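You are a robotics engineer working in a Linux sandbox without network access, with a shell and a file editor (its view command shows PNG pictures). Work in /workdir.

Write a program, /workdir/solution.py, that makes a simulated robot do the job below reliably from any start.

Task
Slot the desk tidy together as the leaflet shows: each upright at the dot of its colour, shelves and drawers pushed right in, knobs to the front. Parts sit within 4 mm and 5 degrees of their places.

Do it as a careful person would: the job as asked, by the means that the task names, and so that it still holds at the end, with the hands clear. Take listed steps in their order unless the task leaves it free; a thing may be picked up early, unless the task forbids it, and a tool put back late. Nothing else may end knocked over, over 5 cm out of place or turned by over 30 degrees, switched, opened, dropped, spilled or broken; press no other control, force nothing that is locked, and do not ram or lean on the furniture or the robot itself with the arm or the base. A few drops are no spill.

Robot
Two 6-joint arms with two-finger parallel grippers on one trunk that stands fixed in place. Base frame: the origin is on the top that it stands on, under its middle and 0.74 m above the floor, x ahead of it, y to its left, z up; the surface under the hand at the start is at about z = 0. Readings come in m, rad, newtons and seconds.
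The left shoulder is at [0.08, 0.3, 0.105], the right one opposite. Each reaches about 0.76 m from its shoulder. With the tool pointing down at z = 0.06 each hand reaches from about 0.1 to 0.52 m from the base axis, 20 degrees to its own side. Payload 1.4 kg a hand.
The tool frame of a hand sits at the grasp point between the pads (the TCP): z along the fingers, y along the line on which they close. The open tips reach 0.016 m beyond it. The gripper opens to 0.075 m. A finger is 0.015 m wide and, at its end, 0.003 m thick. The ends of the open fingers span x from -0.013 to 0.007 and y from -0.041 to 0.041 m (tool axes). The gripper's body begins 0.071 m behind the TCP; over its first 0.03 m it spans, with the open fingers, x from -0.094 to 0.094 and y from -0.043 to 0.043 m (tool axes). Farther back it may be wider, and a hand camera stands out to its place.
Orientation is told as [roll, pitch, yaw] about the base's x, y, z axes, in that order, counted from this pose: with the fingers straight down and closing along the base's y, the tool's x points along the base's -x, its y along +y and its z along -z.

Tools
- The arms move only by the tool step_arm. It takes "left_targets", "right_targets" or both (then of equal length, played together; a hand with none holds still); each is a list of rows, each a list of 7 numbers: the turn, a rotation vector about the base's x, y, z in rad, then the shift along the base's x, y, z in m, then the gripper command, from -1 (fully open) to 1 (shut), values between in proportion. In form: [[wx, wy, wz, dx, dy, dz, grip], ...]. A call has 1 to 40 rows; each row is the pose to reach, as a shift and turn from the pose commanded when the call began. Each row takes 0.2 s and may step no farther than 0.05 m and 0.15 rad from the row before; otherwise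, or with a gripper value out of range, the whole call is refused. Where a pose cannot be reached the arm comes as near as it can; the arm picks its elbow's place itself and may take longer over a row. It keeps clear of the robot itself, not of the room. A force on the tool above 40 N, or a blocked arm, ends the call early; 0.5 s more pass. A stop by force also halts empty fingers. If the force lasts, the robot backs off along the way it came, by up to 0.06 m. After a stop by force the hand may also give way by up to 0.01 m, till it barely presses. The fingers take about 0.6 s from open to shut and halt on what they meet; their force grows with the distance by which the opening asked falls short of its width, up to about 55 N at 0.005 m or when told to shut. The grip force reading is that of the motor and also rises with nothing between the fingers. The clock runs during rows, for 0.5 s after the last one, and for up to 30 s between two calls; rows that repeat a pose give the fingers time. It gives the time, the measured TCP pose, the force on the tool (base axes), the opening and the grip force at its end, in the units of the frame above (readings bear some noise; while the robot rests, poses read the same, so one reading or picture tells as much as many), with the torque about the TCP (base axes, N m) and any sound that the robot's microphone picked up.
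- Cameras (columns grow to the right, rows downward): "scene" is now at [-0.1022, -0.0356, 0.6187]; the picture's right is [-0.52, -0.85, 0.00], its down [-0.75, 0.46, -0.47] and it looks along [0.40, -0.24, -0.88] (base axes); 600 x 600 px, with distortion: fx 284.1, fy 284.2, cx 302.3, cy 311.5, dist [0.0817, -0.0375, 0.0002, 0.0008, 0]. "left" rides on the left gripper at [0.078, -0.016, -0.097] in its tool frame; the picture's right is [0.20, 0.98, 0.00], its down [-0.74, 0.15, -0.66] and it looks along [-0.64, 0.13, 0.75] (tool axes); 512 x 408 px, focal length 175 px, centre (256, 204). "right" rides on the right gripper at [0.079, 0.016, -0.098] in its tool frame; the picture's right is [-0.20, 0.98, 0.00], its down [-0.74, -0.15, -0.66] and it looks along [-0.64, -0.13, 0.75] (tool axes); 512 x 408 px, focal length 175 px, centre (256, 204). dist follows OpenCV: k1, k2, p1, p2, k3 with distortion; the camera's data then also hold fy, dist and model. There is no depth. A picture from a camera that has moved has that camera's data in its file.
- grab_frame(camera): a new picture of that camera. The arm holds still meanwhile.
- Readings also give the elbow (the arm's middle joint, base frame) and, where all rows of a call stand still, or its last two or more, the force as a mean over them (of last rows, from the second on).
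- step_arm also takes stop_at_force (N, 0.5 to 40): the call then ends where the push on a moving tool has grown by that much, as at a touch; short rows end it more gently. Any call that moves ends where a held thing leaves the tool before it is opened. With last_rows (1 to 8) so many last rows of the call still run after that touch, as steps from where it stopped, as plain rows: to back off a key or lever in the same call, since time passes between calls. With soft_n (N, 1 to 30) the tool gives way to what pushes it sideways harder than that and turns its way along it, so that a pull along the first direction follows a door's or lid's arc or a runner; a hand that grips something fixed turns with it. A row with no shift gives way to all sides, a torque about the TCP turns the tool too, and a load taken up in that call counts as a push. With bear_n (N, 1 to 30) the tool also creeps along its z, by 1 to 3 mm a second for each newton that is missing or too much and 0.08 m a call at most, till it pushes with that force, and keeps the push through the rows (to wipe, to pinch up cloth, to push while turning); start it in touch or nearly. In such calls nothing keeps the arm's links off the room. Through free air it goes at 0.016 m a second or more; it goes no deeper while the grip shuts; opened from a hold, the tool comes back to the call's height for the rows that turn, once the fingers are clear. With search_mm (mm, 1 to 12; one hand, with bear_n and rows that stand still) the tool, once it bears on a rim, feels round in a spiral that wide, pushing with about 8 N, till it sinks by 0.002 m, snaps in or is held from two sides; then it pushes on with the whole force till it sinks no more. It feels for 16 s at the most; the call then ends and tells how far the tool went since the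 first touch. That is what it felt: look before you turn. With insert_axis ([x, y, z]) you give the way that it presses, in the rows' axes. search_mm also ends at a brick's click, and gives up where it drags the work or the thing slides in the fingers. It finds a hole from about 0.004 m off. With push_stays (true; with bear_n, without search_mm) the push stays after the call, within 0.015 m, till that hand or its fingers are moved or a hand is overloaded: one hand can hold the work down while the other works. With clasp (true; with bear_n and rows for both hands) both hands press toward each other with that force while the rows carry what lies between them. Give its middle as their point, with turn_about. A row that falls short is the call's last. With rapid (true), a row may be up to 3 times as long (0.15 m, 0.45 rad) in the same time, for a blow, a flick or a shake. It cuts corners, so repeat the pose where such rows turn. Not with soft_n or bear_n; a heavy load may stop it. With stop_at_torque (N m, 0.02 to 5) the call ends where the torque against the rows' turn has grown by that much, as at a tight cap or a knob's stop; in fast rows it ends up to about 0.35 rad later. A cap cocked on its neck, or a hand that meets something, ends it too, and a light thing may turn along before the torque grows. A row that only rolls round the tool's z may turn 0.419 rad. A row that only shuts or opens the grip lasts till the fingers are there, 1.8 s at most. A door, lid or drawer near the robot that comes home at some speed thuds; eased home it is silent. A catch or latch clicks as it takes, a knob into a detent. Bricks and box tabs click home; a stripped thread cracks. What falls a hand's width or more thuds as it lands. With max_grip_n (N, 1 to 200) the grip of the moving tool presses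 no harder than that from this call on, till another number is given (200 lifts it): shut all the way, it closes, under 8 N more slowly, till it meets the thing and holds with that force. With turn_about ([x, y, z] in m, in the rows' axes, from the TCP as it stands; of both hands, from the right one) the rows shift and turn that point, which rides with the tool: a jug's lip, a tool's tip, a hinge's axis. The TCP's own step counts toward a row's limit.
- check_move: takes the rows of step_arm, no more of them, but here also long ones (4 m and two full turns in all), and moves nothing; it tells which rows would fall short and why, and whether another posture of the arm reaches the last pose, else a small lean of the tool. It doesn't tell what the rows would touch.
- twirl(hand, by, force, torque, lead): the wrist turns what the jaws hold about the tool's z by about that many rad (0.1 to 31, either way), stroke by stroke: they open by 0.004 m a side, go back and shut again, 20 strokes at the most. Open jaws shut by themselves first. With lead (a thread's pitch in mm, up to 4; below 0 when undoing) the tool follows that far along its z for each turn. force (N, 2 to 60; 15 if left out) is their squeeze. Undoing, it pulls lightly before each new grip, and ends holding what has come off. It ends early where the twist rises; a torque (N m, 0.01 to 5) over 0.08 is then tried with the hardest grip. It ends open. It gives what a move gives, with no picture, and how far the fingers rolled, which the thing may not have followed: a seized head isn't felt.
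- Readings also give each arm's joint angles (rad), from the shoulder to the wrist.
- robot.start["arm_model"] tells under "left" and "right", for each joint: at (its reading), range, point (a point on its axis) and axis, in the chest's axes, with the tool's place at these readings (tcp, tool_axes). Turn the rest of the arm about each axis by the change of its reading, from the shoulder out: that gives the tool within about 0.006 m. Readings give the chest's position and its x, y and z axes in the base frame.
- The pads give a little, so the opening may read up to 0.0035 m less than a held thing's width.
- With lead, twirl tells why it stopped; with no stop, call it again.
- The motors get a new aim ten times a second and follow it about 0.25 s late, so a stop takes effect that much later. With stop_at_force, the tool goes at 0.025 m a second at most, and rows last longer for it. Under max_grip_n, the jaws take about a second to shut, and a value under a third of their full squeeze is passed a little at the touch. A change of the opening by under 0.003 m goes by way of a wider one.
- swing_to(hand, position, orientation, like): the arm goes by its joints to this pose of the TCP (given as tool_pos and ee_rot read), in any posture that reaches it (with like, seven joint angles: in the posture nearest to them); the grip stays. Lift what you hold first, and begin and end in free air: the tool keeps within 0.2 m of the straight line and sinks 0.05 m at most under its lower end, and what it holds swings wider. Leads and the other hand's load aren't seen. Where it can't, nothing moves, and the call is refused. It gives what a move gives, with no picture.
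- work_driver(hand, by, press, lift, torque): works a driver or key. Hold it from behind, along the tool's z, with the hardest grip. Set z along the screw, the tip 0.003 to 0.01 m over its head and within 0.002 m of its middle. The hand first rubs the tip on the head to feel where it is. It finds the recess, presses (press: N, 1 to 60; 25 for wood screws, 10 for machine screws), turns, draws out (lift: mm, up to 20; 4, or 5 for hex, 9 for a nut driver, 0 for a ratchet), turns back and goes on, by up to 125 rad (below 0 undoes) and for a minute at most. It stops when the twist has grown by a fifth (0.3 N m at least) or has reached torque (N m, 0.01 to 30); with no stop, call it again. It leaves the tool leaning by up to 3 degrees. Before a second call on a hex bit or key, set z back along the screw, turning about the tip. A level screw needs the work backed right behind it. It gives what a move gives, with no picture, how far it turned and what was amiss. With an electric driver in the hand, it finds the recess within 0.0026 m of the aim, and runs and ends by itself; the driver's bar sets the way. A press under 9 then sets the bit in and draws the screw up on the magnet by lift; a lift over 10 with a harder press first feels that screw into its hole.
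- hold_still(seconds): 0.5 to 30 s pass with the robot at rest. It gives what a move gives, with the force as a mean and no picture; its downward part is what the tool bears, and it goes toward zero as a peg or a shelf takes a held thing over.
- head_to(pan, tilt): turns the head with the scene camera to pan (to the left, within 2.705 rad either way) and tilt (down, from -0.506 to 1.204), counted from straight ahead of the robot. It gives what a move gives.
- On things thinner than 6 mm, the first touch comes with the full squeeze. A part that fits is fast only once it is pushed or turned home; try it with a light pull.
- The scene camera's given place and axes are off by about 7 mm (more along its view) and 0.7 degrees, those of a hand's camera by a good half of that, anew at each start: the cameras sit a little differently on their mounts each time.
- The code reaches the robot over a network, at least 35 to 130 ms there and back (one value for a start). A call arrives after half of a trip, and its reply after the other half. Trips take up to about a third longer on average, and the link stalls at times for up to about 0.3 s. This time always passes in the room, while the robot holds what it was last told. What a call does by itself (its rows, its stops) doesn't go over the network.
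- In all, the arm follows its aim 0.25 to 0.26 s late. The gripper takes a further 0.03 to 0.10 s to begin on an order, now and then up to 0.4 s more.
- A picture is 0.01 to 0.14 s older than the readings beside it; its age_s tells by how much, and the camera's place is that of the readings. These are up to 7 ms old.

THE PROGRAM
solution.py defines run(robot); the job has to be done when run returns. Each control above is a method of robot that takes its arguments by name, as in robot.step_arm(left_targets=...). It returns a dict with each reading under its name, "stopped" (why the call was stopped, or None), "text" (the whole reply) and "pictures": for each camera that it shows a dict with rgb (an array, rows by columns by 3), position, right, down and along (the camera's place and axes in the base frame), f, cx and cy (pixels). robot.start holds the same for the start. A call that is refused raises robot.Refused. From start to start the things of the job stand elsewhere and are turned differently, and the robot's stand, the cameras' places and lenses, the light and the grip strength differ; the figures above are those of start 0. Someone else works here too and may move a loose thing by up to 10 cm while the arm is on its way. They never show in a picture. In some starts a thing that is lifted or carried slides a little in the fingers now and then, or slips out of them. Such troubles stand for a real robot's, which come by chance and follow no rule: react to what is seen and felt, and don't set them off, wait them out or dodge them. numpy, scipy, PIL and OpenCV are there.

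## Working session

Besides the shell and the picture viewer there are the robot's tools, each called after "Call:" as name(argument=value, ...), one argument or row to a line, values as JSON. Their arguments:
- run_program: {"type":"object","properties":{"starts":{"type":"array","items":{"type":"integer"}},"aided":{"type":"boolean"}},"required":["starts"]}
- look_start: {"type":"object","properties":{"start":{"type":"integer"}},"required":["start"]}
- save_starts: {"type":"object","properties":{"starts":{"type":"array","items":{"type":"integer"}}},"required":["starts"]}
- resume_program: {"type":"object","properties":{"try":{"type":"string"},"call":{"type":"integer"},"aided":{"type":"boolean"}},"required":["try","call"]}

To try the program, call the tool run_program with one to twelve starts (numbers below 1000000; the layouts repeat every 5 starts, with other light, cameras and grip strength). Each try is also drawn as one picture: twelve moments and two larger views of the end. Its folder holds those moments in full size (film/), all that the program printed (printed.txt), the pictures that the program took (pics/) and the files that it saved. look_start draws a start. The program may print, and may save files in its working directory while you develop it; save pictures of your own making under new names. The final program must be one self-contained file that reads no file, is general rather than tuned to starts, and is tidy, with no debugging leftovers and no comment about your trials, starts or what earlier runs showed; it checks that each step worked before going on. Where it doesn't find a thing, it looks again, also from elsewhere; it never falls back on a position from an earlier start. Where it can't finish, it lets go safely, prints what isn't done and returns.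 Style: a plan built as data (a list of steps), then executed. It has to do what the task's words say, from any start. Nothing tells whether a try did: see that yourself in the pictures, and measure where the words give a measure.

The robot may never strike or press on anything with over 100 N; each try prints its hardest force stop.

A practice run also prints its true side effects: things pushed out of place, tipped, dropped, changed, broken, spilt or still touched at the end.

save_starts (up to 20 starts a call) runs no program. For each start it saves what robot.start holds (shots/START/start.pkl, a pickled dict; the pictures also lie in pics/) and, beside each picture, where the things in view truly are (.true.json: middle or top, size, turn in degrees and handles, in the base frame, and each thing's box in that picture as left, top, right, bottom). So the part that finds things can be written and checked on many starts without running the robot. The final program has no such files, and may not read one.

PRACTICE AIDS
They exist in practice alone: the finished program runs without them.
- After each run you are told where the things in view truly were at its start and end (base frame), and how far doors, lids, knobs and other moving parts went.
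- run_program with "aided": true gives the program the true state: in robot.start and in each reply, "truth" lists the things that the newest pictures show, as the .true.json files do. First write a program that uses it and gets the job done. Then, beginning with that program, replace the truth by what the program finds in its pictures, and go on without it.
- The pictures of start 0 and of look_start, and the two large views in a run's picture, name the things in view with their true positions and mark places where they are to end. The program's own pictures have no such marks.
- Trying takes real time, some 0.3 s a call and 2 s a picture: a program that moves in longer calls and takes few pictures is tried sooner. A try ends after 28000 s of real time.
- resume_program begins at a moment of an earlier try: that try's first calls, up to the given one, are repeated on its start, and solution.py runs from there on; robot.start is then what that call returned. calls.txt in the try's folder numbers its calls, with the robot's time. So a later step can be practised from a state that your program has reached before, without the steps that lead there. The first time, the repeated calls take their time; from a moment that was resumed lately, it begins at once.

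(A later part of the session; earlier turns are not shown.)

```bash
cd /workdir; cat dev/s4.py dev/lib.py dev/v3.py dev/stub.py dev/stubs.sh dev/tl.sh dev/e4.py; ls runs | tail -20
```

```text
exec(open('/workdir/dev/lib.py').read())
import re
def scan(view,base,part,step,others,depths):
    kind=step.kind; out=[]; eye=inverse(view.pose)
    nudge=shift(*(eye@base@step.mouth)[:3,2]*MM)
    for depth in depths:
        pose=base@step.seat(depth)
        fit=Fit(view,[(part,pose)],freedom(pose@kind.end,(0.5,0.5,2),(0.8,0.8,0.4)),others,4)
        if fit.count<12: out.append((0,depth,0)); continue
        w=fit.outline.weight*np.minimum(np.abs(fit.outline.travel(nudge))/0.35,1)
        out.append((fit.match@w/(w.sum()+2),(inverse(base@step.mouth)@fit.motion@pose@kind.end)[2,3]/MM,w.sum()))
    return out
S=shapes(); rng=np.random.default_rng(0); res={}
for run in sys.argv[1:]:
    log=load(run); txt=open(glob.glob(f'/workdir/runs/{run}*/debug.txt')[0]).read()
    ends={int(n)-1:float(t) for t,n in re.findall(r'([\d.]+) STEP (\d+)',txt)}
    last={}
    for e in log:
        if e['tag']!='find' or e['bodies'][0][0]!='base' or e['dist'].any() or e['quality']<.5: continue
        v=None
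        for name,P in e['bodies'][1:]:
            B0=e['bodies'][0][1]; k=min((k for k,s in enumerate(PLAN) if name in s.parts),key=lambda k:norm((inverse(B0@PLAN[k].home)@P)[[0,2],3])); st=PLAN[k]
            if k not in ends or e['t']<ends[k]-12 or e['t']>ends[k]+(120 if k<7 else 900): continue
            base=e['motion']@B0; spot=apply(base@st.home,np.array(st.kind.push_at)*MM); d=e['pose'][:3,3]-spot; dl=base[:3,:3].T@d/norm(d)
            ang=np.degrees(np.arccos(abs(dl@st.mouth[:3,2])))
            if ang<30 or norm(d)>.33 or dl[1]>-.1 or (name in last and norm(last[name]-e['pose'][:3,3])<.03): continue
            last[name]=e['pose'][:3,3]
            if v is None: v,B,O=entry(e); B=[(s,e['motion']@p) for s,p in B]
            t=time.time(); out=scan(v,base,S[name],st,[b for b in B if b[0] is not S[name]]+O,np.arange(st.kind.depth,max(st.kind.depth-31,-1),-5))
            if out[0][2]<8: continue
            best=max(out); wrong=max([o for o in out if o[1]<st.kind.depth-3]+[(0,0,0)])
            print(run,round(e['t']),name,f'ang {ang:.0f} dist {norm(d):.2f} w {out[0][2]:.0f} home q {out[0][0]:.2f} {out[0][1]-st.kind.depth:.1f} | wrong {wrong[0]:.2f} {wrong[1]-st.kind.depth:.1f}','BAD'*int(best[1]<st.kind.depth-2.5),f'{time.time()-t:.1f}s',flush=True)
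import glob,pickle,sys,time
for f in sorted(glob.glob('/workdir/src/[a-y]_*.py')): exec(compile(open(f).read(),f,'exec'))
np.set_printoptions(precision=3,suppress=True,linewidth=170)
def load(run): return pickle.load(open(glob.glob(f'/workdir/runs/{run}*/log.pkl')[0],'rb'))
def draw(view,bodies,others=(),s=3,box=None,rot=True,pad=15,gain=1.0):
    o=Outline(view,bodies,others,2)
    im=np.clip(view.rgb[...,::-1]*gain,0,255).astype(np.uint8)
    if box is None:
        box=[0,0,*view.size] if not o.count else [*np.maximum(o.pixels.min(0)-pad,0).astype(int),*np.minimum(o.pixels.max(0)+pad,view.size).astype(int)]
    c=cv2.resize(im[box[1]:box[3],box[0]:box[2]],None,fx=s,fy=s,interpolation=cv2.INTER_CUBIC)
    if o.count:
        m,_=o.support(np.zeros(o.count),0.8)
        for p,k in zip(o.pixels,m):
            q=((p-box[:2]+0.5)*s-0.5)*8
            cv2.circle(c,(int(q[0]),int(q[1])),8,(0,255,0) if k>0.4 else (0,0,255),-1,cv2.LINE_AA,3)
    return c[::-1,::-1].copy() if rot else c
def show(ims,cols=2,out='/workdir/v/a.png',maxw=1600):
    h=max(i.shape[0] for i in ims); w=max(i.shape[1] for i in ims)
    ims=[cv2.copyMakeBorder(i,0,h-i.shape[0],0,w-i.shape[1],0) for i in ims]
    while len(ims)%cols: ims.append(np.zeros_like(ims[0]))
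    im=np.vstack([np.hstack(ims[i:i+cols]) for i in range(0,len(ims),cols)])
    k=min(1,maxw/im.shape[1],maxw/im.shape[0])
    if k<1: im=cv2.resize(im,None,fx=k,fy=k,interpolation=cv2.INTER_AREA)
    cv2.imwrite(out,im)
def tw(T): t=pose_twist(T); return np.round(np.r_[t[:3]/MM,t[3:]/DEG],2)
exec(open('/workdir/dev/prelude.py').read())
class FakeRobot: start=pickle.load(open('/workdir/shots/3/start.pkl','rb'))
_b=None
def shapes():
    global _b
    if _b is None: _b={k:t.shape for k,t in Bench(FakeRobot).things.items()}
    return _b
def entry(e):
    v=View.__new__(View); v.rgb=(e['rgb'] if e['rgb'].ndim==3 else cv2.imdecode(e['rgb'],1)).astype(np.float32)
    for k in ('focal','centre','dist','read','pose'): setattr(v,k,e[k].copy())
    v.size=np.array(v.rgb.shape[1::-1]); v.blind=np.unpackbits(e['blind']).reshape(v.rgb.shape[:2]).astype(bool)
    S=shapes()
    return v,[(S[n],p) for n,p in e["bodies"] if n in S],[(S[n],p) for n,p in e["others"] if n in S]
import json
def picture(path):
    p=json.load(open(path[:-4]+'.json')); p['rgb']=cv2.imread(path)[...,::-1].copy(); return p
def bench(n):
    b=Bench(FakeRobot); set_layout(b,n); return b
exec(open('/workdir/dev/lib.py').read())
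ims=[]; S=shapes()
for a in sys.argv[1:]:
    run,t,k=a.split('@'); log=load('016_start'+run if len(run)<4 else run); t=float(t); st=PLAN[int(k)]
    e=min((e for e in log if e['tag']=='find' and e['bodies'][0][0]=='base' and not e['dist'].any()),key=lambda e:abs(e['t']-t)); v,B,O=entry(e)
    B=[(s,e['motion']@p) for s,p in B]; P=B[0][1]@st.home; i=int(np.argmin([apart(P,p) for s,p in B])); sh=B.pop(i)[0]
    c=v.pixels(apply(inverse(v.pose)@P,np.array(st.kind.push_at)*MM)); c=np.clip(c,50,v.size-50).astype(int); r=int(os.environ.get('R',50)) if 'os' in globals() else 50
    ims.append(draw(v,[(sh,P)],B+O,s=6,box=[*(c-r),*(c+r)],rot=True,gain=1.3))
show(ims,3 if len(ims)>4 else 2,maxw=1800)
"""kinematic stand-in: python3 stub.py START"""
import sys,pickle,time
import types
mod=types.ModuleType('sol'); sys.modules['sol']=mod; g=mod.__dict__; g['STUB']=1
exec(compile(open('/workdir/solution.py').read(),'/workdir/solution.py','exec'),g); globals().update({k:v for k,v in g.items() if not k.startswith('__')})
BAND=np.array([6,15,15,14,12,12])*1e-3
class Robot:
    class Refused(Exception): pass
    def __init__(s,n):
        s.start=pickle.load(open(f'/workdir/shots/{n}/start.pkl','rb')); s.r=dict(s.start); s.t=0
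        s.pose={h:frame(Rotation.from_euler('xyz',s.r[h+'_ee_rot']).as_matrix()@TOOL_DOWN,s.r[h+'_tool_pos']) for h in HANDS}
        s.q={h:Linkage(h).joints(s.pose[h]) for h in HANDS}
        s.mount={h:inverse(s.pose[h])@View(s.start['pictures'][h]).read for h in HANDS}
        s.thick={h:0 for h in HANDS}; s.looks=0; s.w={}; s.calls=0
    def step_arm(s,**k):
        s.calls+=1
        for h in HANDS:
            if h+'_targets' not in k: continue
            rows=np.array(k[h+'_targets']); assert len(rows)<=40 and np.isfinite(rows).all()
            P=s.pose[h]; prev=P
            for r in rows:
                Q=frame(turn(r[:3])@P[:3,:3],P[:3,3]+r[3:6]); d=pose_twist(inverse(prev)@Q); prev=Q
                assert norm(d[:3])<=.05 and norm(d[3:])<=.15,d
                c=Linkage(h).joints(Q); assert np.isfinite(c).all(); s.q[h]=np.clip(s.q[h],c-BAND,c+BAND)
            s.pose[h]=Q; Q=Linkage(h).pose(s.q[h]); s.t+=.2*len(rows)+.6
            w=(1-r[6])/2*.075
            if w==0 and s.w.get(h,1)>0:
                s.thick[h]=0
                for t in B[0].known():
                    y=np.linspace(-.036,.036,145); ins=t.shape.hull.distance(apply(inverse(t.pose)@Q,np.c_[0*y,y,0*y+.009]))<0.0002
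                    if ins[72]: s.thick[h]=.0634 if t.name=="base" else ins.sum()*.0005-.0007
            s.w[h]=w; s.r.update({h+'_tool_pos':Q[:3,3].tolist(),h+'_ee_rot':Rotation.from_matrix(Q[:3,:3]@TOOL_DOWN).as_euler('xyz').tolist(),h+'_opening':w if w else s.thick[h],'t':s.t})
        return dict(s.r)
    def grab_frame(s,camera):
        s.looks+=1
        p=dict(s.start['pictures'][camera])
        if camera!='scene':
            C=Linkage(camera).pose(s.q[camera])@s.mount[camera]; p.update(position=C[:3,3],right=C[:3,0],down=C[:3,1],along=C[:3,2])
        return {'pictures':{camera:p}}
    def __getattr__(s,k): return lambda **kw: dict(s.r)
class FakeFit(Fit):
    def __init__(s,view,bodies,twists,others=(),reach=10,traced=None):
        s.amounts=np.zeros(twists.shape[1]); s.motion=np.eye(4); s.quality=.9; s.count=300; s.doubt=twists@twists.T*1e-2
g['Fit']=FakeFit
N=int(sys.argv[1]); B=[]
rng=np.random.default_rng(int(sys.argv[2]) if len(sys.argv)>2 else 0); DY=float(sys.argv[3]) if len(sys.argv)>3 else 0
def locate(self,view,root,area):
    B[:]=[self]; x,y,w=LAYOUTS[root.name][N%5]; e=rng.normal(size=3)*(len(sys.argv)>2)
    return on_table(x+e[0]*.006,y+DY+e[1]*.006,(w+e[2]*6)*DEG)@shift(y=0.006*('drawer' in root.name)),0.9
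Bench.locate=locate
def sort_uprights(b,v):
    for c,x in (('green',-57),('red',-19),('blue',19),('yellow',57)): b.things[c+' upright'].seat=at(x)
    return True
g['sort_uprights']=sort_uprights; g['keep']=lambda *a:None; g['save_log']=lambda:None
t=time.time(); r=Robot(N); g['run'](r); print('cpu',time.time()-t,'sim',r.t,'looks',r.looks,'calls',r.calls)
#!/bin/bash
cd /workdir/dev
echo "${STARTS:-0 6 2 3 4}" | tr ' ' '\n' | OMP_NUM_THREADS=1 OPENBLAS_NUM_THREADS=1 xargs -P2 -I{} sh -c "python3 stub.py {} $* > /tmp/s{}.txt 2>&1"
for n in ${STARTS:-0 6 2 3 4}; do echo "--- $n: poses tried $(grep -c 'base pose' /tmp/s$n.txt)"; grep "base pose" /tmp/s$n.txt | tail -1 | cut -c1-170; grep -E "Stopped|cpu|Error|File|together|route failed" /tmp/s$n.txt | cut -c1-150 | tail -5; done
#!/bin/bash
grep -E "STEP|== tuck|  > |NOTE|hold |gripped|seen [a-z]|pushed" /workdir/runs/$1/debug.txt | awk '/STEP 2/{o=1} o' | sed 's/\[ */[/g; s/ *\]/]/g; s/  */ /g' | cut -c1-170
PEEK = True
def peek(t, tag, play=None):
    a = t.hold.arm; F = t.mouth[:3, :3].T @ a.force * t.signs; m = t.measured; seen = ''
    if PEEK and play != 0:
        with supposing(t.bench):
            view = a.look(); b = t.bench; r = b.base
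            fit = Fit(view, b.group(r, r.pose), freedom(view.pose, 2, 0.6), b.strangers(r), 8)
            r.seat = fit.motion @ r.pose
            refit_held(b, t.hold, view); seen = t.measured
    debug(f'  > {tag:8s}', m, 'F', F.round(1), 'seen', seen)
def again(t, attempt): return False
_run = run
def run(robot):
    try: _run(robot)
    finally: save_log()
def peek_push(b, a, step, depth): debug('  > nudge', round(depth, 1), ((b.base.pose @ step.mouth)[:3, :3].T @ a.force).round(1))
013_start2
013_start3
014_start0
014_start2
014_start3
014_start4
014_start6
015_start0
015_start2
015_start3
015_start4
015_start6
016_start0
016_start2
016_start3
016_start4
016_start6
016_start7
016_start8
016_start9
```

```bash
cd /workdir; cat dev/phys.py dev/one.py dev/o.sh dev/many.sh
```

```text
"""My own rough contact model of the arms and the kit, with a stand-in for the picture fits."""
import sys,pickle,time,types,glob,os
import mujoco
mod=types.ModuleType('sol'); sys.modules['sol']=mod; g=mod.__dict__; g['STUB']=1
for f in sorted(glob.glob(os.environ.get('SRC','/workdir/src')+'/[a-y]_*.py'))+['/workdir/dev/prelude.py']: exec(compile(open(f).read(),f,'exec'),g)
globals().update({k:v for k,v in g.items() if not k.startswith('__')})
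def S(v): return ' '.join('%.7g'%x for x in np.ravel(v))
def quat(R): q=Rotation.from_matrix(R[:3,:3]).as_quat(); return np.r_[q[3],q[:3]]
CELLS={'upright':[(-60,60,0,20),(-60,60,20,134),(-60,21.7,134,150),(28.3,60,134,150)],'board':[(-200,200,0,20),(-200,200,20,200)],
 'rail':[(-200,200,14,40),(-200,200,40,80)]+[(a,b,0,14) for a,b in zip((-200,-96.5,-36.5,36.5,96.5),(-96.5,-36.5,36.5,96.5,200))],
 'panel':[(-50,50,-1,62),(-50,0,62,80),(0,50,62,80)]}
def pieces(name,shape):
    solids=shape.solids
    if name=='long holder':
        solids=[block(-125,125,-55,55,0,5)]+[block(-125,125,a,b,5,20) for a,b in ((-55,-39.6),(-32.4,-3.6),(3.6,32.4),(39.6,55))]
        solids+=[block(*sorted((s*h,s*125)),y-3.6,y+3.6,5,20) for y,h in ((-36,35.6),(0,111.6),(36,80.6)) for s in (1,-1)]
    if name=='short holder':
        e=[-80]+[x+s for x in (-57,-19,19,57) for s in (-5.1,5.1)]+[80]
        solids=[block(-80,80,-50,50,0,5),block(-80,80,-50,-36.6,5,20),block(-80,80,30.6,50,5,20)]+[block(a,b,-36.6,30.6,5,20) for a,b in zip(e[::2],e[1::2])]
    cells=CELLS.get(name.split()[-1],[(-999,999,-999,999)])
    for p in solids:
        for a,b,c,d in cells:
            o=band(p.corner/MM,0,a+1e-4,b-1e-4)
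            if len(o)>2: o=band(o,1,c+1e-4,d-1e-4)
            if len(o)<3: continue
            o=np.array(o)
            if abs(np.sum(o[:,0]*np.roll(o[:,1],-1)-o[:,1]*np.roll(o[:,0],-1)))<1: continue
            o=o.round(2)*MM; o=o[ConvexHull(o).vertices]
            V=np.r_[p.lift(o,p.low),p.lift(o,p.high)]
            if name=='lemon panel': V[:,0]*=34.72/35
            if name in SHELVES: V[:,0]*=28.25/28.5
            yield V
class Robot:
    class Refused(Exception): pass
    def __init__(s,n,seed,poses,joints=None,mu=None,frozen=(),welded=()):
        s.rng=r=np.random.default_rng(seed); s.mu=mu=mu or r.uniform(.35,.8)
        s.start=pickle.load(open(f'/workdir/shots/{n}/start.pkl','rb')); s.r=dict(s.start); s.t=0; s.calls=s.looks=0; s.peak=0; s.hook=None
        s.link={h:Linkage(h) for h in HANDS}
        P={h:frame(Rotation.from_euler('xyz',s.r[h+'_ee_rot']).as_matrix()@TOOL_DOWN,s.r[h+'_tool_pos']) for h in HANDS}
        s.mount={h:inverse(P[h])@View(s.start['pictures'][h]).read for h in HANDS}
        s.mount_err={h:twist_pose(r.normal(size=6)*np.repeat((.4*MM,.1*DEG),3)) for h in HANDS}
        s.off={h:r.normal(size=6)*np.array((.7,.7,.7,1.8,1.8,1.8))*DEG for h in HANDS}
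        s.kit=g['_kit'](); assets=[]; body=[]; act=[]; eq=[]
        def geom(V,extra):
            lo,hi=V.min(0),V.max(0)
            if len(V)==8 and np.allclose(np.minimum(abs(V-lo),abs(V-hi)),0,atol=1e-6): return f'<geom type="box" pos="{S((lo+hi)/2)}" size="{S((hi-lo)/2)}" {extra}/>'
            assets.append(f'<mesh name="m{len(assets)}" vertex="{S(V)}"/>'); return f'<geom type="mesh" mesh="m{len(assets)-1}" {extra}/>'
        extra=''
        for name,T in sorted(poses.items(),key=lambda e:e[0]=='base'):
            G=''.join(geom(V,f'density="600" friction="{mu} .005 .0001" contype="{4 if name in frozen else 1}" conaffinity="{3 if name in frozen else 7}"') for V in pieces(name,s.kit[name].shape))
            k=name.split()[-1]; k='shelf' if name in SHELVES else k
            box=dict(upright=(-4.5,4.5,-48,42,20,148),board=(-101,101,-3,3,20,124),rail=(-111,111,-3,3,14,67),panel=(-35,35,-3,3,0,74),shelf=(-28.25,28.25,-45,45,0,6),drawer=(-24.5,24.5,-44,44,0,35),base=(-31.75,31.75,-36,30,5,20)).get(k)
            if box: G+=geom(grid(box[:2],box[2:4],box[4:])*MM,'mass="0" contype="8" conaffinity="0"')
            if name in welded: T=inverse(poses['base'])@T; extra+=f'<body name="{name}" pos="{S(T[:3,3])}" quat="{S(quat(T))}">{G}</body>'; continue
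            body.append(f'<body name="{name}" pos="{S(T[:3,3])}" quat="{S(quat(T))}">{"" if name in frozen else "<freejoint/>"}{G}{extra*(name=="base")}</body>')
        for h in HANDS:
            L=s.link[h]; sd=L.side; fr=FRICTION*STIFFNESS*r.uniform(.8,1.25,6); gc=r.uniform(.93,.98)
            spec=[(L.foot,(0,0,0),(0,0,-sd),.5,(0,0,0)),((.02,0,0),(0,0,0),Y,1.2,(0,0,.13)),((0,0,UPPER_ARM),(0,-np.pi/2,0),Y,.9,FOREARM/2),(FOREARM,(0,-np.pi/2,0),Y,.35,(0,0,-.04)),
                  ((0,0,-WRIST_DROP),(-sd*np.pi/2,0,0),(sd,0,0),.35,(0,0,-.02)),((0,0,0),(0,0,0),(0,0,sd),.5,(0,0,-.07))]
            x=''
            for k,(p,e,a,m,c) in enumerate(spec):
                x+=f'<body pos="{S(p)}" quat="{S(quat(turn(e)))}" gravcomp="{gc}"><inertial pos="{S(c)}" mass="{m}" diaginertia=".002 .002 .001"/><joint name="{h}{k}" axis="{S(a)}" armature="{.03 if k<3 else .004}" frictionloss="{fr[k]}" solimpfriction=".9999 .9999 .001" solreffriction=".004 1"/>'
                if k in (0,4,5): x+=f'<joint name="{h}b{k}" axis="{S(a)}" armature=".002" damping=".3" stiffness="{30 if k==0 else 3}" range="{S(np.array((-1,1))*(.06 if k==0 else .2)*DEG)}" solreflimit=".006 1"/>'
                act.append(f'<position name="{h}{k}" joint="{h}{k}" kp="{STIFFNESS[k]}" kv="{5 if k<3 else 1.5}"/>')
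            lumps=gripper_lumps(0); C='contype="2" conaffinity="5" mass="0"'
            x+=f'<body name="{h}" pos="{S(TOOL_DOWN@TOOL_FROM_WRIST)}" quat="{S(quat(TOOL_DOWN))}">'+''.join(geom(V,C) for V in lumps[6:])
            for i,side in enumerate((-1,1)):
                x+=f'<body name="{h}f{i}" gravcomp="1"><inertial pos="0 0 -.03" mass=".05" diaginertia="1e-4 1e-4 1e-4"/><joint name="{h}f{i}" type="slide" axis="0 {side} 0" range="0 .0375" armature=".3"/>'
                for V in lumps[3*i:3*i+3]:
                    V=V.copy(); V[:,1]=side*np.maximum(abs(V[:,1]),1.2*MM); x+=geom(V,C+' friction=".6 .005 .0001"')
                x+=f'<geom type="box" pos="0 {side*.0015} .007" size=".004 .0015 .009" mass="0" contype="0" conaffinity="8" priority="1" friction=".47 .005 .0001" solref=".005 1" solimp=".97 .99 .001"/></body>'
                act.append(f'<position name="{h}f{i}" joint="{h}f{i}" kp="22000" kv="250" forcerange="-55 55"/>')
            eq.append(f'<joint joint1="{h}f0" joint2="{h}f1" solref=".004 1" solimp=".999 .999 .001"/>')
            body.append(x+'</body>'*7)
        xml=f'''<mujoco><compiler angle="radian" boundmass="1e-5" boundinertia="1e-9"/><option timestep="0.002" integrator="implicitfast" cone="elliptic" impratio="300" tolerance="1e-6"><flag multiccd="enable"/></option>
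        <default><geom solref=".004 1" solimp=".98 .995 .001"/></default><asset>{"".join(assets)}</asset>
        <worldbody><geom name="table" type="plane" size="2 2 .1" contype="4" conaffinity="3" priority="1" friction=".65 .005 .0001"/>{"".join(body)}</worldbody>
        <equality>{"".join(eq)}</equality><actuator>{"".join(act)}</actuator></mujoco>'''
        s.m=m=mujoco.MjModel.from_xml_string(xml); s.d=d=mujoco.MjData(m); s.names=list(poses)
        s.qa={h:[m.joint(f'{h}{k}').qposadr[0] for k in range(6)] for h in HANDS}; s.fa={h:[m.joint(f'{h}f{k}').qposadr[0] for k in range(2)] for h in HANDS}
        s.ca={h:[m.actuator(f'{h}{k}').id for k in range(6)] for h in HANDS}; s.ga={h:[m.actuator(f'{h}f{k}').id for k in range(2)] for h in HANDS}
        s.cmd={}; s.w={}; s.aimw={}
        for h in HANDS:
            q=s.link[h].joints(P[h]) if joints is None else joints-s.off[h]
            s.cmd[h]=s.link[h].pose(q); d.qpos[s.qa[h]]=d.ctrl[s.ca[h]]=q+s.off[h]; d.qpos[s.fa[h]]=d.ctrl[s.ga[h]]=s.w[h]=s.aimw[h]=.0375
        s.tick(5); s.start=dict(s.reply()); s.start['pictures']={**s.start['pictures'],**{h:s.grab_frame(h)['pictures'][h] for h in HANDS}}
    def true(s,name): b=s.d.body(name); return frame(b.xmat.reshape(3,3),b.xpos)
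    def place(s,name,T):
        a=s.m.jnt_qposadr[s.m.body(name).jntadr[0]]; s.d.qpos[a:a+7]=np.r_[T[:3,3],quat(T)]; mujoco.mj_forward(s.m,s.d)
    def contacts(s,name,skip=HANDS):
        out=[]; i=s.m.body(name).id; f=np.zeros(6)
        for k,c in enumerate(s.d.contact):
            a,b=s.m.geom_bodyid[c.geom]
            if i in (a,b):
                o=s.m.body(a if b==i else b).name
                if o.startswith(skip): continue
                mujoco.mj_contactForce(s.m,s.d,k,f); F=c.frame.reshape(3,3).T@f[:3]*(1 if b==i else -1)
                if norm(F)>.02: out.append((o,c.pos.copy(),F))
        return out
    def tick(s,n=1):
        for _ in range(n):
            for _ in range(5):
                for h in HANDS: s.w[h]+=np.clip(s.aimw[h]-s.w[h],-.0013,.0013); s.d.ctrl[s.ga[h]]=s.w[h] if s.aimw[h]>0 or s.w[h]>0 else -.003
                mujoco.mj_step(s.m,s.d,10)
            s.t+=.1
            if s.hook: s.hook(s)
    def reply(s):
        for h in HANDS:
            q=s.d.qpos[s.qa[h]]; Q=s.link[h].pose(q-s.off[h]); J=s.link[h].twists(q); W=np.linalg.lstsq(J.T,-STIFFNESS*(s.d.ctrl[s.ca[h]]-q),rcond=1e-4)[0]
            s.r.update({h+'_tool_pos':Q[:3,3].tolist(),h+'_ee_rot':Rotation.from_matrix(Q[:3,:3]@TOOL_DOWN).as_euler('xyz').tolist(),h+'_opening':max(0,s.d.qpos[s.fa[h]].sum()-.0006*(s.aimw[h]==0)),h+'_contact_force':W[:3],'t':s.t,'stopped':None,'text':''})
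        return dict(s.r)
    def step_arm(s,**k):
        s.calls+=1; s.tick()
        H=[h for h in HANDS if h+'_targets' in k]; P=dict(s.cmd); n=len(k[H[0]+'_targets']); assert n<=40
        for i in range(n):
            Q={}
            for h in H:
                r=np.array(k[h+'_targets'][i]); Q[h]=frame(turn(r[:3])@P[h][:3,:3],P[h][:3,3]+r[3:6]); d=pose_twist(inverse(s.cmd[h])@Q[h])
                if not(norm(d[:3])<=.05 and norm(d[3:])<=.15): raise s.Refused('step')
                s.aimw[h]=(1-r[6])/2*.0375
            for share in (.5,1):
                for h in H:
                    c=s.link[h].joints(between(s.cmd[h],Q[h],share))
                    if np.isfinite(c).all(): s.d.ctrl[s.ca[h]]=np.clip(c,*JOINT_RANGE)+s.off[h]
                s.tick()
            s.cmd.update(Q)
        s.tick(5); return s.reply()
    def hold_still(s,seconds): s.tick(int(seconds*10)); return s.reply()
    def grab_frame(s,camera):
        s.looks+=1; p=dict(s.start['pictures'][camera])
        if camera!='scene':
            C=s.link[camera].pose(s.d.qpos[s.qa[camera]]-s.off[camera])@s.mount[camera]; p.update(position=C[:3,3],right=C[:3,0],down=C[:3,1],along=C[:3,2])
            p['true']=s.true(camera)@s.mount[camera]@s.mount_err[camera]
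        p['world']={k:s.true(k) for k in s.names}; p['noise']=s.rng.integers(1<<30)
        return {'pictures':{camera:p}}
    def head_to(s,**k): return s.reply()
_vi=View.__init__
def view_init(s,p): _vi(s,p); s.true=p.get('true',s.read); s.world=p.get('world'); s.noise=p.get('noise',0); s.head='true' not in p
View.__init__=view_init
def seen_pose(view,name):
    r=np.random.default_rng(view.noise+len(name)); T=view.world[name]; k=3 if view.head else 1
    return view.pose@inverse(view.true)@T@twist_pose(r.normal(size=6)*np.repeat((.25*MM,.12*DEG),3)*k)
class FakeFit(Fit):
    def __init__(s,view,bodies,twists,others=(),reach=10,traced=None):
        shape,pose=bodies[0]; name=NAMES.get(id(shape)); s.amounts=np.zeros(twists.shape[1]); s.motion=np.eye(4); s.quality=.9; s.count=300; s.doubt=twists@twists.T*1e-2
        if name is None or name not in view.world: return
        T=seen_pose(view,name); pts=shape.points[::max(1,len(shape.points)//60)]; eye=inverse(view.pose)
        if 'upright' in name and abs(apply(inverse(T),view.pose[:3,3])[0])<.03 and view.world[name][2,3]>.012:
            e=np.random.default_rng(view.noise).normal(size=3); T=T@at(z=125)@twist_pose(np.r_[0,e[0]*MM*.7,e[1]*MM*.7,e[2]*.7*DEG,0,0])@at(z=-125)
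        want=view.pixels(apply(eye@T,pts)); ok=(apply(eye@T,pts)[:,2]>.03)&np.all((want>0)&(want<view.size),1)
        if ok.sum()<6: s.quality=0.; s.count=0; return
        pts,want=pts[ok],want[ok]; f=lambda a:(view.pixels(apply(eye@screw(twists@a)@pose,pts))-want).ravel()
        if np.median(norm(f(s.amounts).reshape(-1,2)))>reach*1.3: s.quality=.22; return
        for _ in range(3):
            e=f(s.amounts); J=np.stack([(f(s.amounts+d*.01)-e)*100 for d in np.eye(len(s.amounts))],1); H=J.T@J/.6**2+np.eye(J.shape[1])
            s.amounts=np.clip(s.amounts-np.linalg.solve(H,J.T@e/.6**2+s.amounts),-4,4)
        s.motion=screw(twists@s.amounts); s.doubt=twists@np.linalg.solve(H,twists.T)
        s.quality=.2+.6*np.exp(-.25*np.sum(f(s.amounts).reshape(-1,2)**2,1)/.8**2).mean()
g['Fit']=FakeFit
def locate(self,view,root,area):
    T=seen_pose(view,root.name); ok=np.all((T[:2,3]>area[0]-.02)&(T[:2,3]<area[1]+.02)) and T[2,2]>.95
    return T,.8*ok
Bench.locate=locate
ORDER=(('green',-57),('red',-19),('blue',19),('yellow',57))
def sort_uprights(b,v):
    for c,x in ORDER: b.things[c+' upright'].seat=at(x)
    return True
g['sort_uprights']=sort_uprights; g['keep']=lambda *a:None; g['save_log']=lambda:None
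def layout(n,rng=None):
    T=g['_kit']()
    for k,v in LAYOUTS.items(): T[k].put(None,on_table(*v[n%5][:2],v[n%5][2]*DEG)@shift(y=0.006*('drawer' in k)))
    for c,x in ORDER: T[c+' upright'].seat=at(x)
    return T
def errors(r,steps):
    B=inverse(r.true('base')); out={}
    for st in steps:
        if st.parts:
            E=[inverse(st.home)@B@r.true(p) for p in st.parts if p in r.names]; mid=r.kit[st.parts[0]].shape.middle
            out[st.title]=min(((round(norm(apply(e,mid)-mid)/MM,1),round(norm(turn_vector(e))/DEG,1)) for e in E))
    return out
"""python3 one.py LAYOUT SEED FIRST [LAST]: some steps in my contact model, the earlier ones taken as done"""
exec(open('/workdir/dev/phys.py').read())
def base_pose(n):
    f=f'/tmp/basepose{n}.pkl'
    if not os.path.exists(f):
        class F: start=pickle.load(open(f'/workdir/shots/{n}/start.pkl','rb'))
        b=Bench(F); set_layout(b,n%5); pickle.dump(best_base_pose(b,[s for s in PLAN if s.parts])[1],open(f,'wb'))
    return pickle.load(open(f,'rb'))
def trial(n,seed,first,last,mu=None):
    T=layout(n); e=np.random.default_rng(seed).normal(size=3); T['base'].put(None,base_pose(n)@on_table(e[0]*.003,e[1]*.003,e[2]*1.5*DEG)); done={}
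    for st in PLAN[2:first]:
        p=[p for p in st.parts if p not in done][0]; done[p]=st.home; T[p].put(T['base'],st.home)
    busy={'base',*done,*[p for st in PLAN[first:last+1] for p in st.parts]}; busy|={T[p].root.name for p in busy}
    busy|={k for k,t in T.items() if t.root.name in busy}
    r=Robot(n,seed,{k:t.pose for k,t in T.items()},PARKED,mu,[k for k in T if k not in busy],[p for p in done if 'WELD' in os.environ or first>7]); b=Bench(r); R[:]=[r]
    for k,t in T.items():
        if t.carrier is None: b.stand(b.things[k],t.pose,2)
        else: b.things[k].put(b.things[t.carrier.name],t.seat)
    for a in b.arms:
        a.offsets=r.off[a.hand]+r.rng.normal(size=6)*.25*DEG; a.calibrated=True; i=b.doubt.span[a]; b.doubt.matrix[i,i]=.3**2
    i=b.doubt.span[b.head]; b.doubt.matrix[i,i]*=.01
    B0=r.true('base'); note=''; t0=time.time(); COUNT[:]=[0]
    try:
        for st in PLAN[first:last+1]: debug('STEP',st.title); st.action(b,st)
    except Trouble as t: note=str(t)
    E=errors(r,PLAN[:last+1]); worst=max(E.values(),key=lambda v:max(v[0]/4,v[1]/5)); d=tw(inverse(B0)@r.true('base'))
    ok=worst[0]<3 and worst[1]<4 and not note
    print(f'RESULT {"ok  " if ok else "FAIL"} layout {n} seed {seed} step {first} mu {r.mu:.2f} tucks {COUNT[0]} worst {worst} base {d[[0,1,5]].round(0)} sim {r.t:.0f} cpu {time.time()-t0:.0f} {note}',flush=True)
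    return r,b
R=[]; COUNT=[0]
def peek(t,tag,play=None):
    r=R[0]; M=r.true('base')@t.step.mouth@t.corner; p=t.hold.part; w=pose_twist(inverse(M)@r.true(p.name)@t.kind.end@t.corner); COUNT[0]+=tag=='hover'
    C=[f"{o.split()[0]}@{(apply(inverse(M),x)*t.signs/MM).round(0)}{(F@M[:3,:3]*t.signs).round(1)}" for o,x,F in sorted(r.contacts(p.name),key=lambda c:-norm(c[2]))[:3]]
    debug(f'  > {tag:8s}',t.measured.round(1),'true',np.r_[w[:3]*t.signs/MM,w[3:]/t.turn_signs].round(1),*C)
def peek_push(b,a,step,depth):
    r=R[0]; M=r.true('base')@step.mouth; p=min([p for p in step.parts],key=lambda p:norm((inverse(M)@r.true(p)@step.kind.end)[:2,3])); w=tw(inverse(M)@r.true(p)@step.kind.end)
    C=[f"{o.split()[0]}@{(apply(inverse(M),x)/MM).round(0)}{(F@M[:3,:3]).round(1)}" for o,x,F in sorted(r.contacts(p,'?'),key=lambda c:-norm(c[2]))[:4]]
    debug('  > nudge',round(depth,1),'true',w.round(1),*C)
g['peek_push']=peek_push; g['peek']=peek; g['trace']=lambda a:NOW.__setitem__(0,a.reply['t']); g['again']=lambda *a:False
if __name__=='__main__':
    a=list(map(int,sys.argv[1:])); trial(a[0],a[1],a[2],a[-1])
#!/bin/bash
export OMP_NUM_THREADS=1 OPENBLAS_NUM_THREADS=1; cd /workdir/dev
python3 one.py "$@" 2>&1 | awk '/STEP|Trace/{o=1} o' | grep -vE "settle|learn|offsets|find |refit|travel" | sed 's/\[ */[/g; s/ *\]/]/g; s/  */ /g' | cut -c1-230
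#!/bin/bash
# many.sh "layouts" "seeds" "steps"
export OMP_NUM_THREADS=1 OPENBLAS_NUM_THREADS=1; cd /workdir/dev; mkdir -p /tmp/m
for t in $3; do for l in $1; do for s in $2; do echo $l $s $t; done; done; done | xargs -P2 -L1 sh -c 'python3 one.py $0 $(($1+100*$0+1000*$2)) $2 > /tmp/m/$0_$1_$2.txt 2>&1; tail -1 /tmp/m/$0_$1_$2.txt | cut -c8-170 | sed "s/\[ */[/g; s/ *\]/]/g; s/  */ /g"'
```

```bash
cd /workdir; dev/tl.sh 016_start4 | tail -75; echo; dev/tl.sh 016_start0 | tail -32
```

```text
 915.0 > work in [-1.34 0.75 34.88 0.2 -0.05 0.31] F [-1.2 -2.8 -0.1] seen [-0.63 0.99 34.47 0.13 0.37 -0.2]
 917.6 > work in [-1.41 1.22 41.89 0.13 -0.36 0.11] F [-0.6 -3.5 -0.1] seen [-0.76 0.75 41.29 0.32 0.05 -0.34]
 921.8 seen shelf 2 [-0.95 -52.45 0.2 2.74 -0.12 -0.61]
 930.2 seen shelf 2 [-0.69 -50.6 0.72 1.71 0.05 -0.39]
 935.0 > nudge 46.3 [-0.4 -2.9 -2.1]
 937.4 > nudge 58.0 [-0.7 -3.1 -2.5]
 939.8 > nudge 69.8 [-0.3 -3. -0.4]
 942.2 > nudge 82.1 [-0.1 -3.7 -0.4]
 944.6 > nudge 93.4 [-0.2 -3.8 -0.4]
 944.6 pushed shelf 2 39.3 93.4 [0.5 -3.8 0.2]
 947.6 seen shelf 2 [0.3 6.69 -0.23 0.23 0.42 0.32]
 958.9 STEP 11 push in the upper right shelf 
 958.9 hold push in the upper right shelf shelf 3 left 0 72 0.25
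 975.6 gripped shelf 3 [-0.13 0.31 -0.41 0.05 -0.1 -0.17] 0.0554
 990.0 hold push in the upper right shelf shelf 3 left 0 72 0.25
1007.0 gripped shelf 3 [-1.11 -0.63 0.23 -0.07 -0.12 0.56] 0.0559
1009.9 == tuck shelf 3 0 [1 1 1]
1032.1 > hover [-2.83 0.25 -5.75 0.14 6.97 -0.09] F [1.5 1.1 -0.6] seen [-2.14 0.62 -6.56 0.16 7.29 -0.18]
1034.2 > touch [-2.45 -0.94 1.88 0.11 6.95 0.16] F [-0.5 -3.5 -1.1] seen [-2.06 -0.55 1.74 -0.08 7.21 0.06]
1038.1 > slide [-0.28 -1.17 3.33 -0.04 7.02 0.3] F [-2.9 -0.6 -1.2] seen [-0.64 -0.78 3.44 -0.28 7.84 0.03]
1040.3 > untilt [-0.77 0.25 10.99 -0.21 2.39 0.01] F [1.2 1.8 -0.4] seen [-1.63 0.81 10.66 -0.29 3.16 -0.2]
1043.0 > work in [-1.19 0.13 16.73 -0.34 0.7 0.33] F [-0.7 -3.6 -1.5] seen [-1.54 0.67 16.54 -0.38 1.25 0.15]
1045.7 > work in [-1.58 0.8 24.22 -0.55 0.55 0.13] F [0.1 -3. -0.8] seen [-2.14 0.79 24.07 -0.64 0.91 -0.09]
1048.3 > work in [-1.85 0.8 31.64 -0.31 0.33 -0.05] F [0.2 -3.5 -1.8] seen [-1.76 1.09 31.43 -0.48 0.66 -0.25]
1051.0 > work in [-1.32 0.12 43.35 -0.26 0.2 0.33] F [-0.2 -2.2 0.4] seen [-1.31 1.02 43.03 -0.34 0.35 0.15]
1053.7 > work in [-1.35 0.83 57.02 -0.33 0.08 0.2] F [-0.3 -3. -0.5] seen [-0.98 1.02 56.84 -0.49 0.27 -0.05]
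1056.4 > work in [-1.28 0.19 75.05 -0.28 -0.21 0.24] F [-0.3 -2.9 0.1] seen [-0.86 0.45 75.11 -0.36 -0.19 -0.04]
1060.6 seen shelf 3 [-0.41 -16.2 -1.3 2.76 -0.21 -0.31]
1069.3 seen shelf 3 [-0.15 2.77 -0.67 3.04 -0.39 -0.15]
1074.9 > nudge 95.2 [0.7 -2.5 -2.]
1074.9 pushed shelf 3 92.5 95.2 [-1.4 -2.9 -0.7]
1077.8 seen shelf 3 [0.06 0.14 -0.02 -0.47 -0.15 0.04]
1089.4 STEP 12 push in the pink drawer 
1089.4 hold push in the pink drawer pink drawer right 0 40 0.25
1104.1 gripped pink drawer [-1.04 -0.66 0.11 -0.06 -0.12 -0.36] 0.0482
1118.6 hold push in the pink drawer pink drawer right 0 40 0.25
1132.1 gripped pink drawer [0.35 -1.22 -0.46 0.03 0.2 0.5] 0.0482
1135.0 == tuck pink drawer 0 [1 1 1]
1152.6 > hover [-0.89 -3.82 -6.64 -0.17 4.93 0.23] F [1.1 2. -0.2] seen [0.08 -3.17 -5.91 -0.23 4.68 0.43]
1156.2 > touch [-4.43 -6.21 3.03 0.3 5.03 -0.64] F [3.1 0.3 -0.9] seen [-4.05 -5.53 2.89 -0.16 4.87 -0.48]
1160.0 > slide [1.7 -3.04 5.05 0.08 4.66 0.08] F [-4.1 -0.2 0.9] seen [1.45 -2.25 5.16 0.01 4.52 0.2]
1162.3 > untilt [2.02 -4.29 11.43 0.29 1.4 -0.11] F [3.3 1.6 -2.5] seen [1.62 -3.08 11.52 0.36 1.28 0.31]
1164.9 > work in [1.85 -4.92 15.04 -0.04 0.32 -0.02] F [3.9 2.1 -2.2] seen [1.91 -3.63 15.19 0.22 0.16 0.47]
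1167.6 > work in [1.82 -4.39 20.52 0.09 -0.32 -0.11] F [4. 1.7 -2.] seen [1.69 -2.99 20.68 0.14 -0.57 0.33]
1170.2 > work in [1.87 -4.45 26.57 -0.11 -0.23 0.14] F [4.4 1.7 -2.6] seen [1.74 -3.17 26.35 -0.05 -0.35 0.6]
1172.9 > work in [1.84 -4.15 34.9 -0. -0.56 -0.21] F [3.7 2.6 -2.2] seen [1.7 -3.39 34.73 0.15 -0.91 0.31]
1175.6 > work in [2.06 -3.93 41.9 -0.27 -0.34 -0.11] F [3.3 2.2 -3.7] seen [1.59 -3.19 41.52 -0.17 -0.73 0.39]
1180.5 seen pink drawer [0.56 -46.74 -0.5 0.84 -0. 0.15]
1190.6 seen pink drawer [0.85 -45.87 0.51 -0.07 -0.19 0.32]
1199.2 > nudge 49.0 [-1.6 0. -0.4]
1201.6 > nudge 58.7 [-1.4 -0.9 -0.9]
1204.0 > nudge 70.3 [-0.5 -0.1 -0.9]
1206.4 > nudge 81.9 [-2.3 -1.3 -0.4]
1208.8 > nudge 92.5 [-1. -1.2 0.]
1208.8 pushed pink drawer 43.1 92.5 [-0.2 1. 1.2]
1211.8 seen pink drawer [-0.61 -2.59 0.37 -0.28 0.03 -0.48]
1235.6 seen pink drawer [0.2 -9.63 0.34 -0.14 0.15 0.32]
1240.3 > nudge 83.7 [0.8 -0.7 -1.2]
1242.7 > nudge 90.6 [0.3 -1.8 -2.8]
1242.7 pushed pink drawer 79.4 90.6 [-2.6 -0.9 1.8]
1245.4 seen pink drawer [0.38 -10.32 0.11 -0.06 0.04 0.28]
1247.5 seen pink drawer [0.5 -10.4 0.11 -0.03 -0.1 0.24]
1251.4 > nudge 83.2 [0.3 -0.8 -0.9]
1253.8 > nudge 91.7 [-0.9 -2.6 -3.8]
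1253.8 pushed pink drawer 78.6 91.7 [-3.9 0. 2.6]
1256.8 seen pink drawer [0.39 -9.84 0.08 -0.02 -0.07 0.28]
1259.0 seen pink drawer [0.45 -10. 0.1 -0.02 -0.02 0.31]
1262.8 > nudge 86.1 [0.8 -1.7 -1.3]
1265.1 > nudge 92.3 [-0.2 -3. -5.3]
1265.1 pushed pink drawer 79.0 92.3 [-5.2 -1. 3.]
1267.9 seen pink drawer [0.38 -9.28 0.03 0.04 -0.15 0.25]
1270.1 seen pink drawer [0.47 -9.67 0.08 0.02 -0.01 0.32]
1274.0 > nudge 86.4 [0.3 -1.1 -1.3]
1276.4 > nudge 93.9 [-0.4 -3.1 -4.1]
1276.4 pushed pink drawer 79.3 93.9 [-4.1 -0.5 3.1]

 494.8 > work in [0.96 -0.83 12.94 1.21 -0. 0.07] F [-1.5 -0.2 -1.] seen [-1. -0.9 12.58 1.31 0.14 0.27]
 497.4 > work in [0.88 -0.69 16. 0.42 0.05 -0.04] F [0.2 -1.5 -0.8] seen [-1.21 -0.84 15.77 0.54 0.34 -0.]
 502.6 seen blue upright [-0.76 0.08 -1.39 0.69 0.35 0.03]
 507.9 STEP 7 slot the panda rail over the uprights 
 507.9 hold slot the panda rail over the uprights panda rail right 11 14 0.2
 526.5 gripped panda rail [-0.04 -0.06 -0.68 -0.11 -0.1 0.1] 0.0052
 529.9 == tuck panda rail 0 [1 1 1]
 546.1 > hover [-2.88 0.51 -19.91 -0. 7.9 -0.12] F [-2.8 -0.4 2.8] seen [-3.25 0.94 -19.92 -0.18 7.76 0.11]
 549.6 > touch [-3.37 -0.1 0.17 -0.16 8.26 0.16] F [2.2 0.3 -1.4] seen [-3.21 1.83 1.08 0.02 8.49 -0.]
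 553.6 > slide [4.94 -2.66 2.11 0.38 6.96 0.51] F [-2.8 -0.3 1.5] seen [2.35 0.95 3.51 0.59 6.65 0.05]
 555.8 > untilt [2.37 -0.76 7.94 -0.05 2.45 0.25] F [2. 0.2 -0.9] seen [1.83 -2.44 10.46 0.31 2.98 0.39]
 558.4 > work in [1.63 0.88 12.7 -0.57 0.57 -0.03] F [-0.6 -0.7 -2.5] seen [0.85 -2.25 14.49 -0.39 0.82 0.02]
 563.5 seen panda rail [-0.16 0.25 -1.67 0.07 0.29 0.08]
 567.6 STEP 8 slide the lemon panel down the middle 
 567.6 hold slide the lemon panel down the middle lemon panel right 1 76 0.21
 586.7 gripped lemon panel [3.31 0.88 5.83 -0.7 0.67 0.76] 0.0055
 590.0 == tuck lemon panel 0 [1 1 1]
 604.9 > hover [-1.38 0.13 -7.44 -0.05 1.55 -0.05] F [0.5 2.8 3.1] seen [-1.06 0.86 -7.39 -0.16 1.46 0.08]
 607.1 > touch [-0.78 -0.86 -0.79 -0.16 1.56 -0.05] F [0.8 -0.7 -2.] seen [-0.59 -0.36 -0.54 -0.22 1.58 0.19]
 611.0 > slide [2.77 -2.15 -1.87 -0.07 1.04 0.43] F [-2.4 0.8 2.] seen [1.69 -2.39 -1.63 -0.04 1.21 0.77]
 613.5 > untilt [3.44 -5.85 0.09 1.15 1.22 0.91] F [-0.4 -1.6 -4.2] seen [1.97 -2.38 -0.09 1.15 1.32 1.33]
 616.2 > sink [0.83 -5.33 1.82 1.03 2.03 0.49] F [-0.8 -0.9 -3.5] seen [-0.77 -2.24 1.11 1.03 1.92 0.73]
 618.9 > sink [-1.06 -4.94 3.67 0.93 2.29 0.74] F [-1.4 -0.6 -3.7] seen [-2.84 -2.37 2.7 0.81 2.15 0.97]
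 621.5 > work in [-4.12 -7.89 4.51 0.91 0.79 0.73] F [0.9 -0.6 -3.9] seen [-4.59 -3.39 4.59 0.93 1.05 1.04]
 624.2 > work in [-4.76 -8.42 4.16 0.5 0.1 0.24] F [0.4 0.7 -4.8] seen [-4.8 -4.05 4.45 0.68 0.22 0.56]
 627.0 > work in [-10.71 -4.33 10.72 -1.04 1.37 0.34] F [0.7 -1.4 -0.6] seen [-11.01 -5.05 11.3 -0.82 1.55 0.76]
 629.7 > work in [-12.67 -1.27 16.29 -1.04 0.66 0.09] F [0.5 -1.1 -1.2] seen [-11.82 -2.08 16.65 -0.8 1.03 0.46]
 632.4 > work in [-13.1 1.25 22.95 -0.88 0.39 0.07] F [0.5 -1.8 -1.1] seen [-11.98 0.12 23.52 -0.46 1.08 0.7]
 635.0 > work in [-14.85 4.36 32.2 -1.04 0.55 0.03] F [0.5 -1.7 -1.5] seen [-14.94 3.8 32.4 -0.91 0.76 0.4]
 637.7 > work in [-17.03 7.42 44.12 -0.82 0.49 0.12] F [0.2 -1. -1.4] seen [-16.97 6.89 44.23 -0.59 0.53 0.54]
 640.4 > work in [-18.85 10.46 58.27 -0.99 0.55 0.09] F [1.1 -1.2 -1.3] seen [-19.15 10.77 58.15 -0.64 0.65 0.49]
 643.4 > work in [-21.56 13.87 76.72 -0.86 0.74 0.43] F [0.5 -1. -1.1] seen [-21.57 11.32 76.4 -0.28 1.16 0.56]
```

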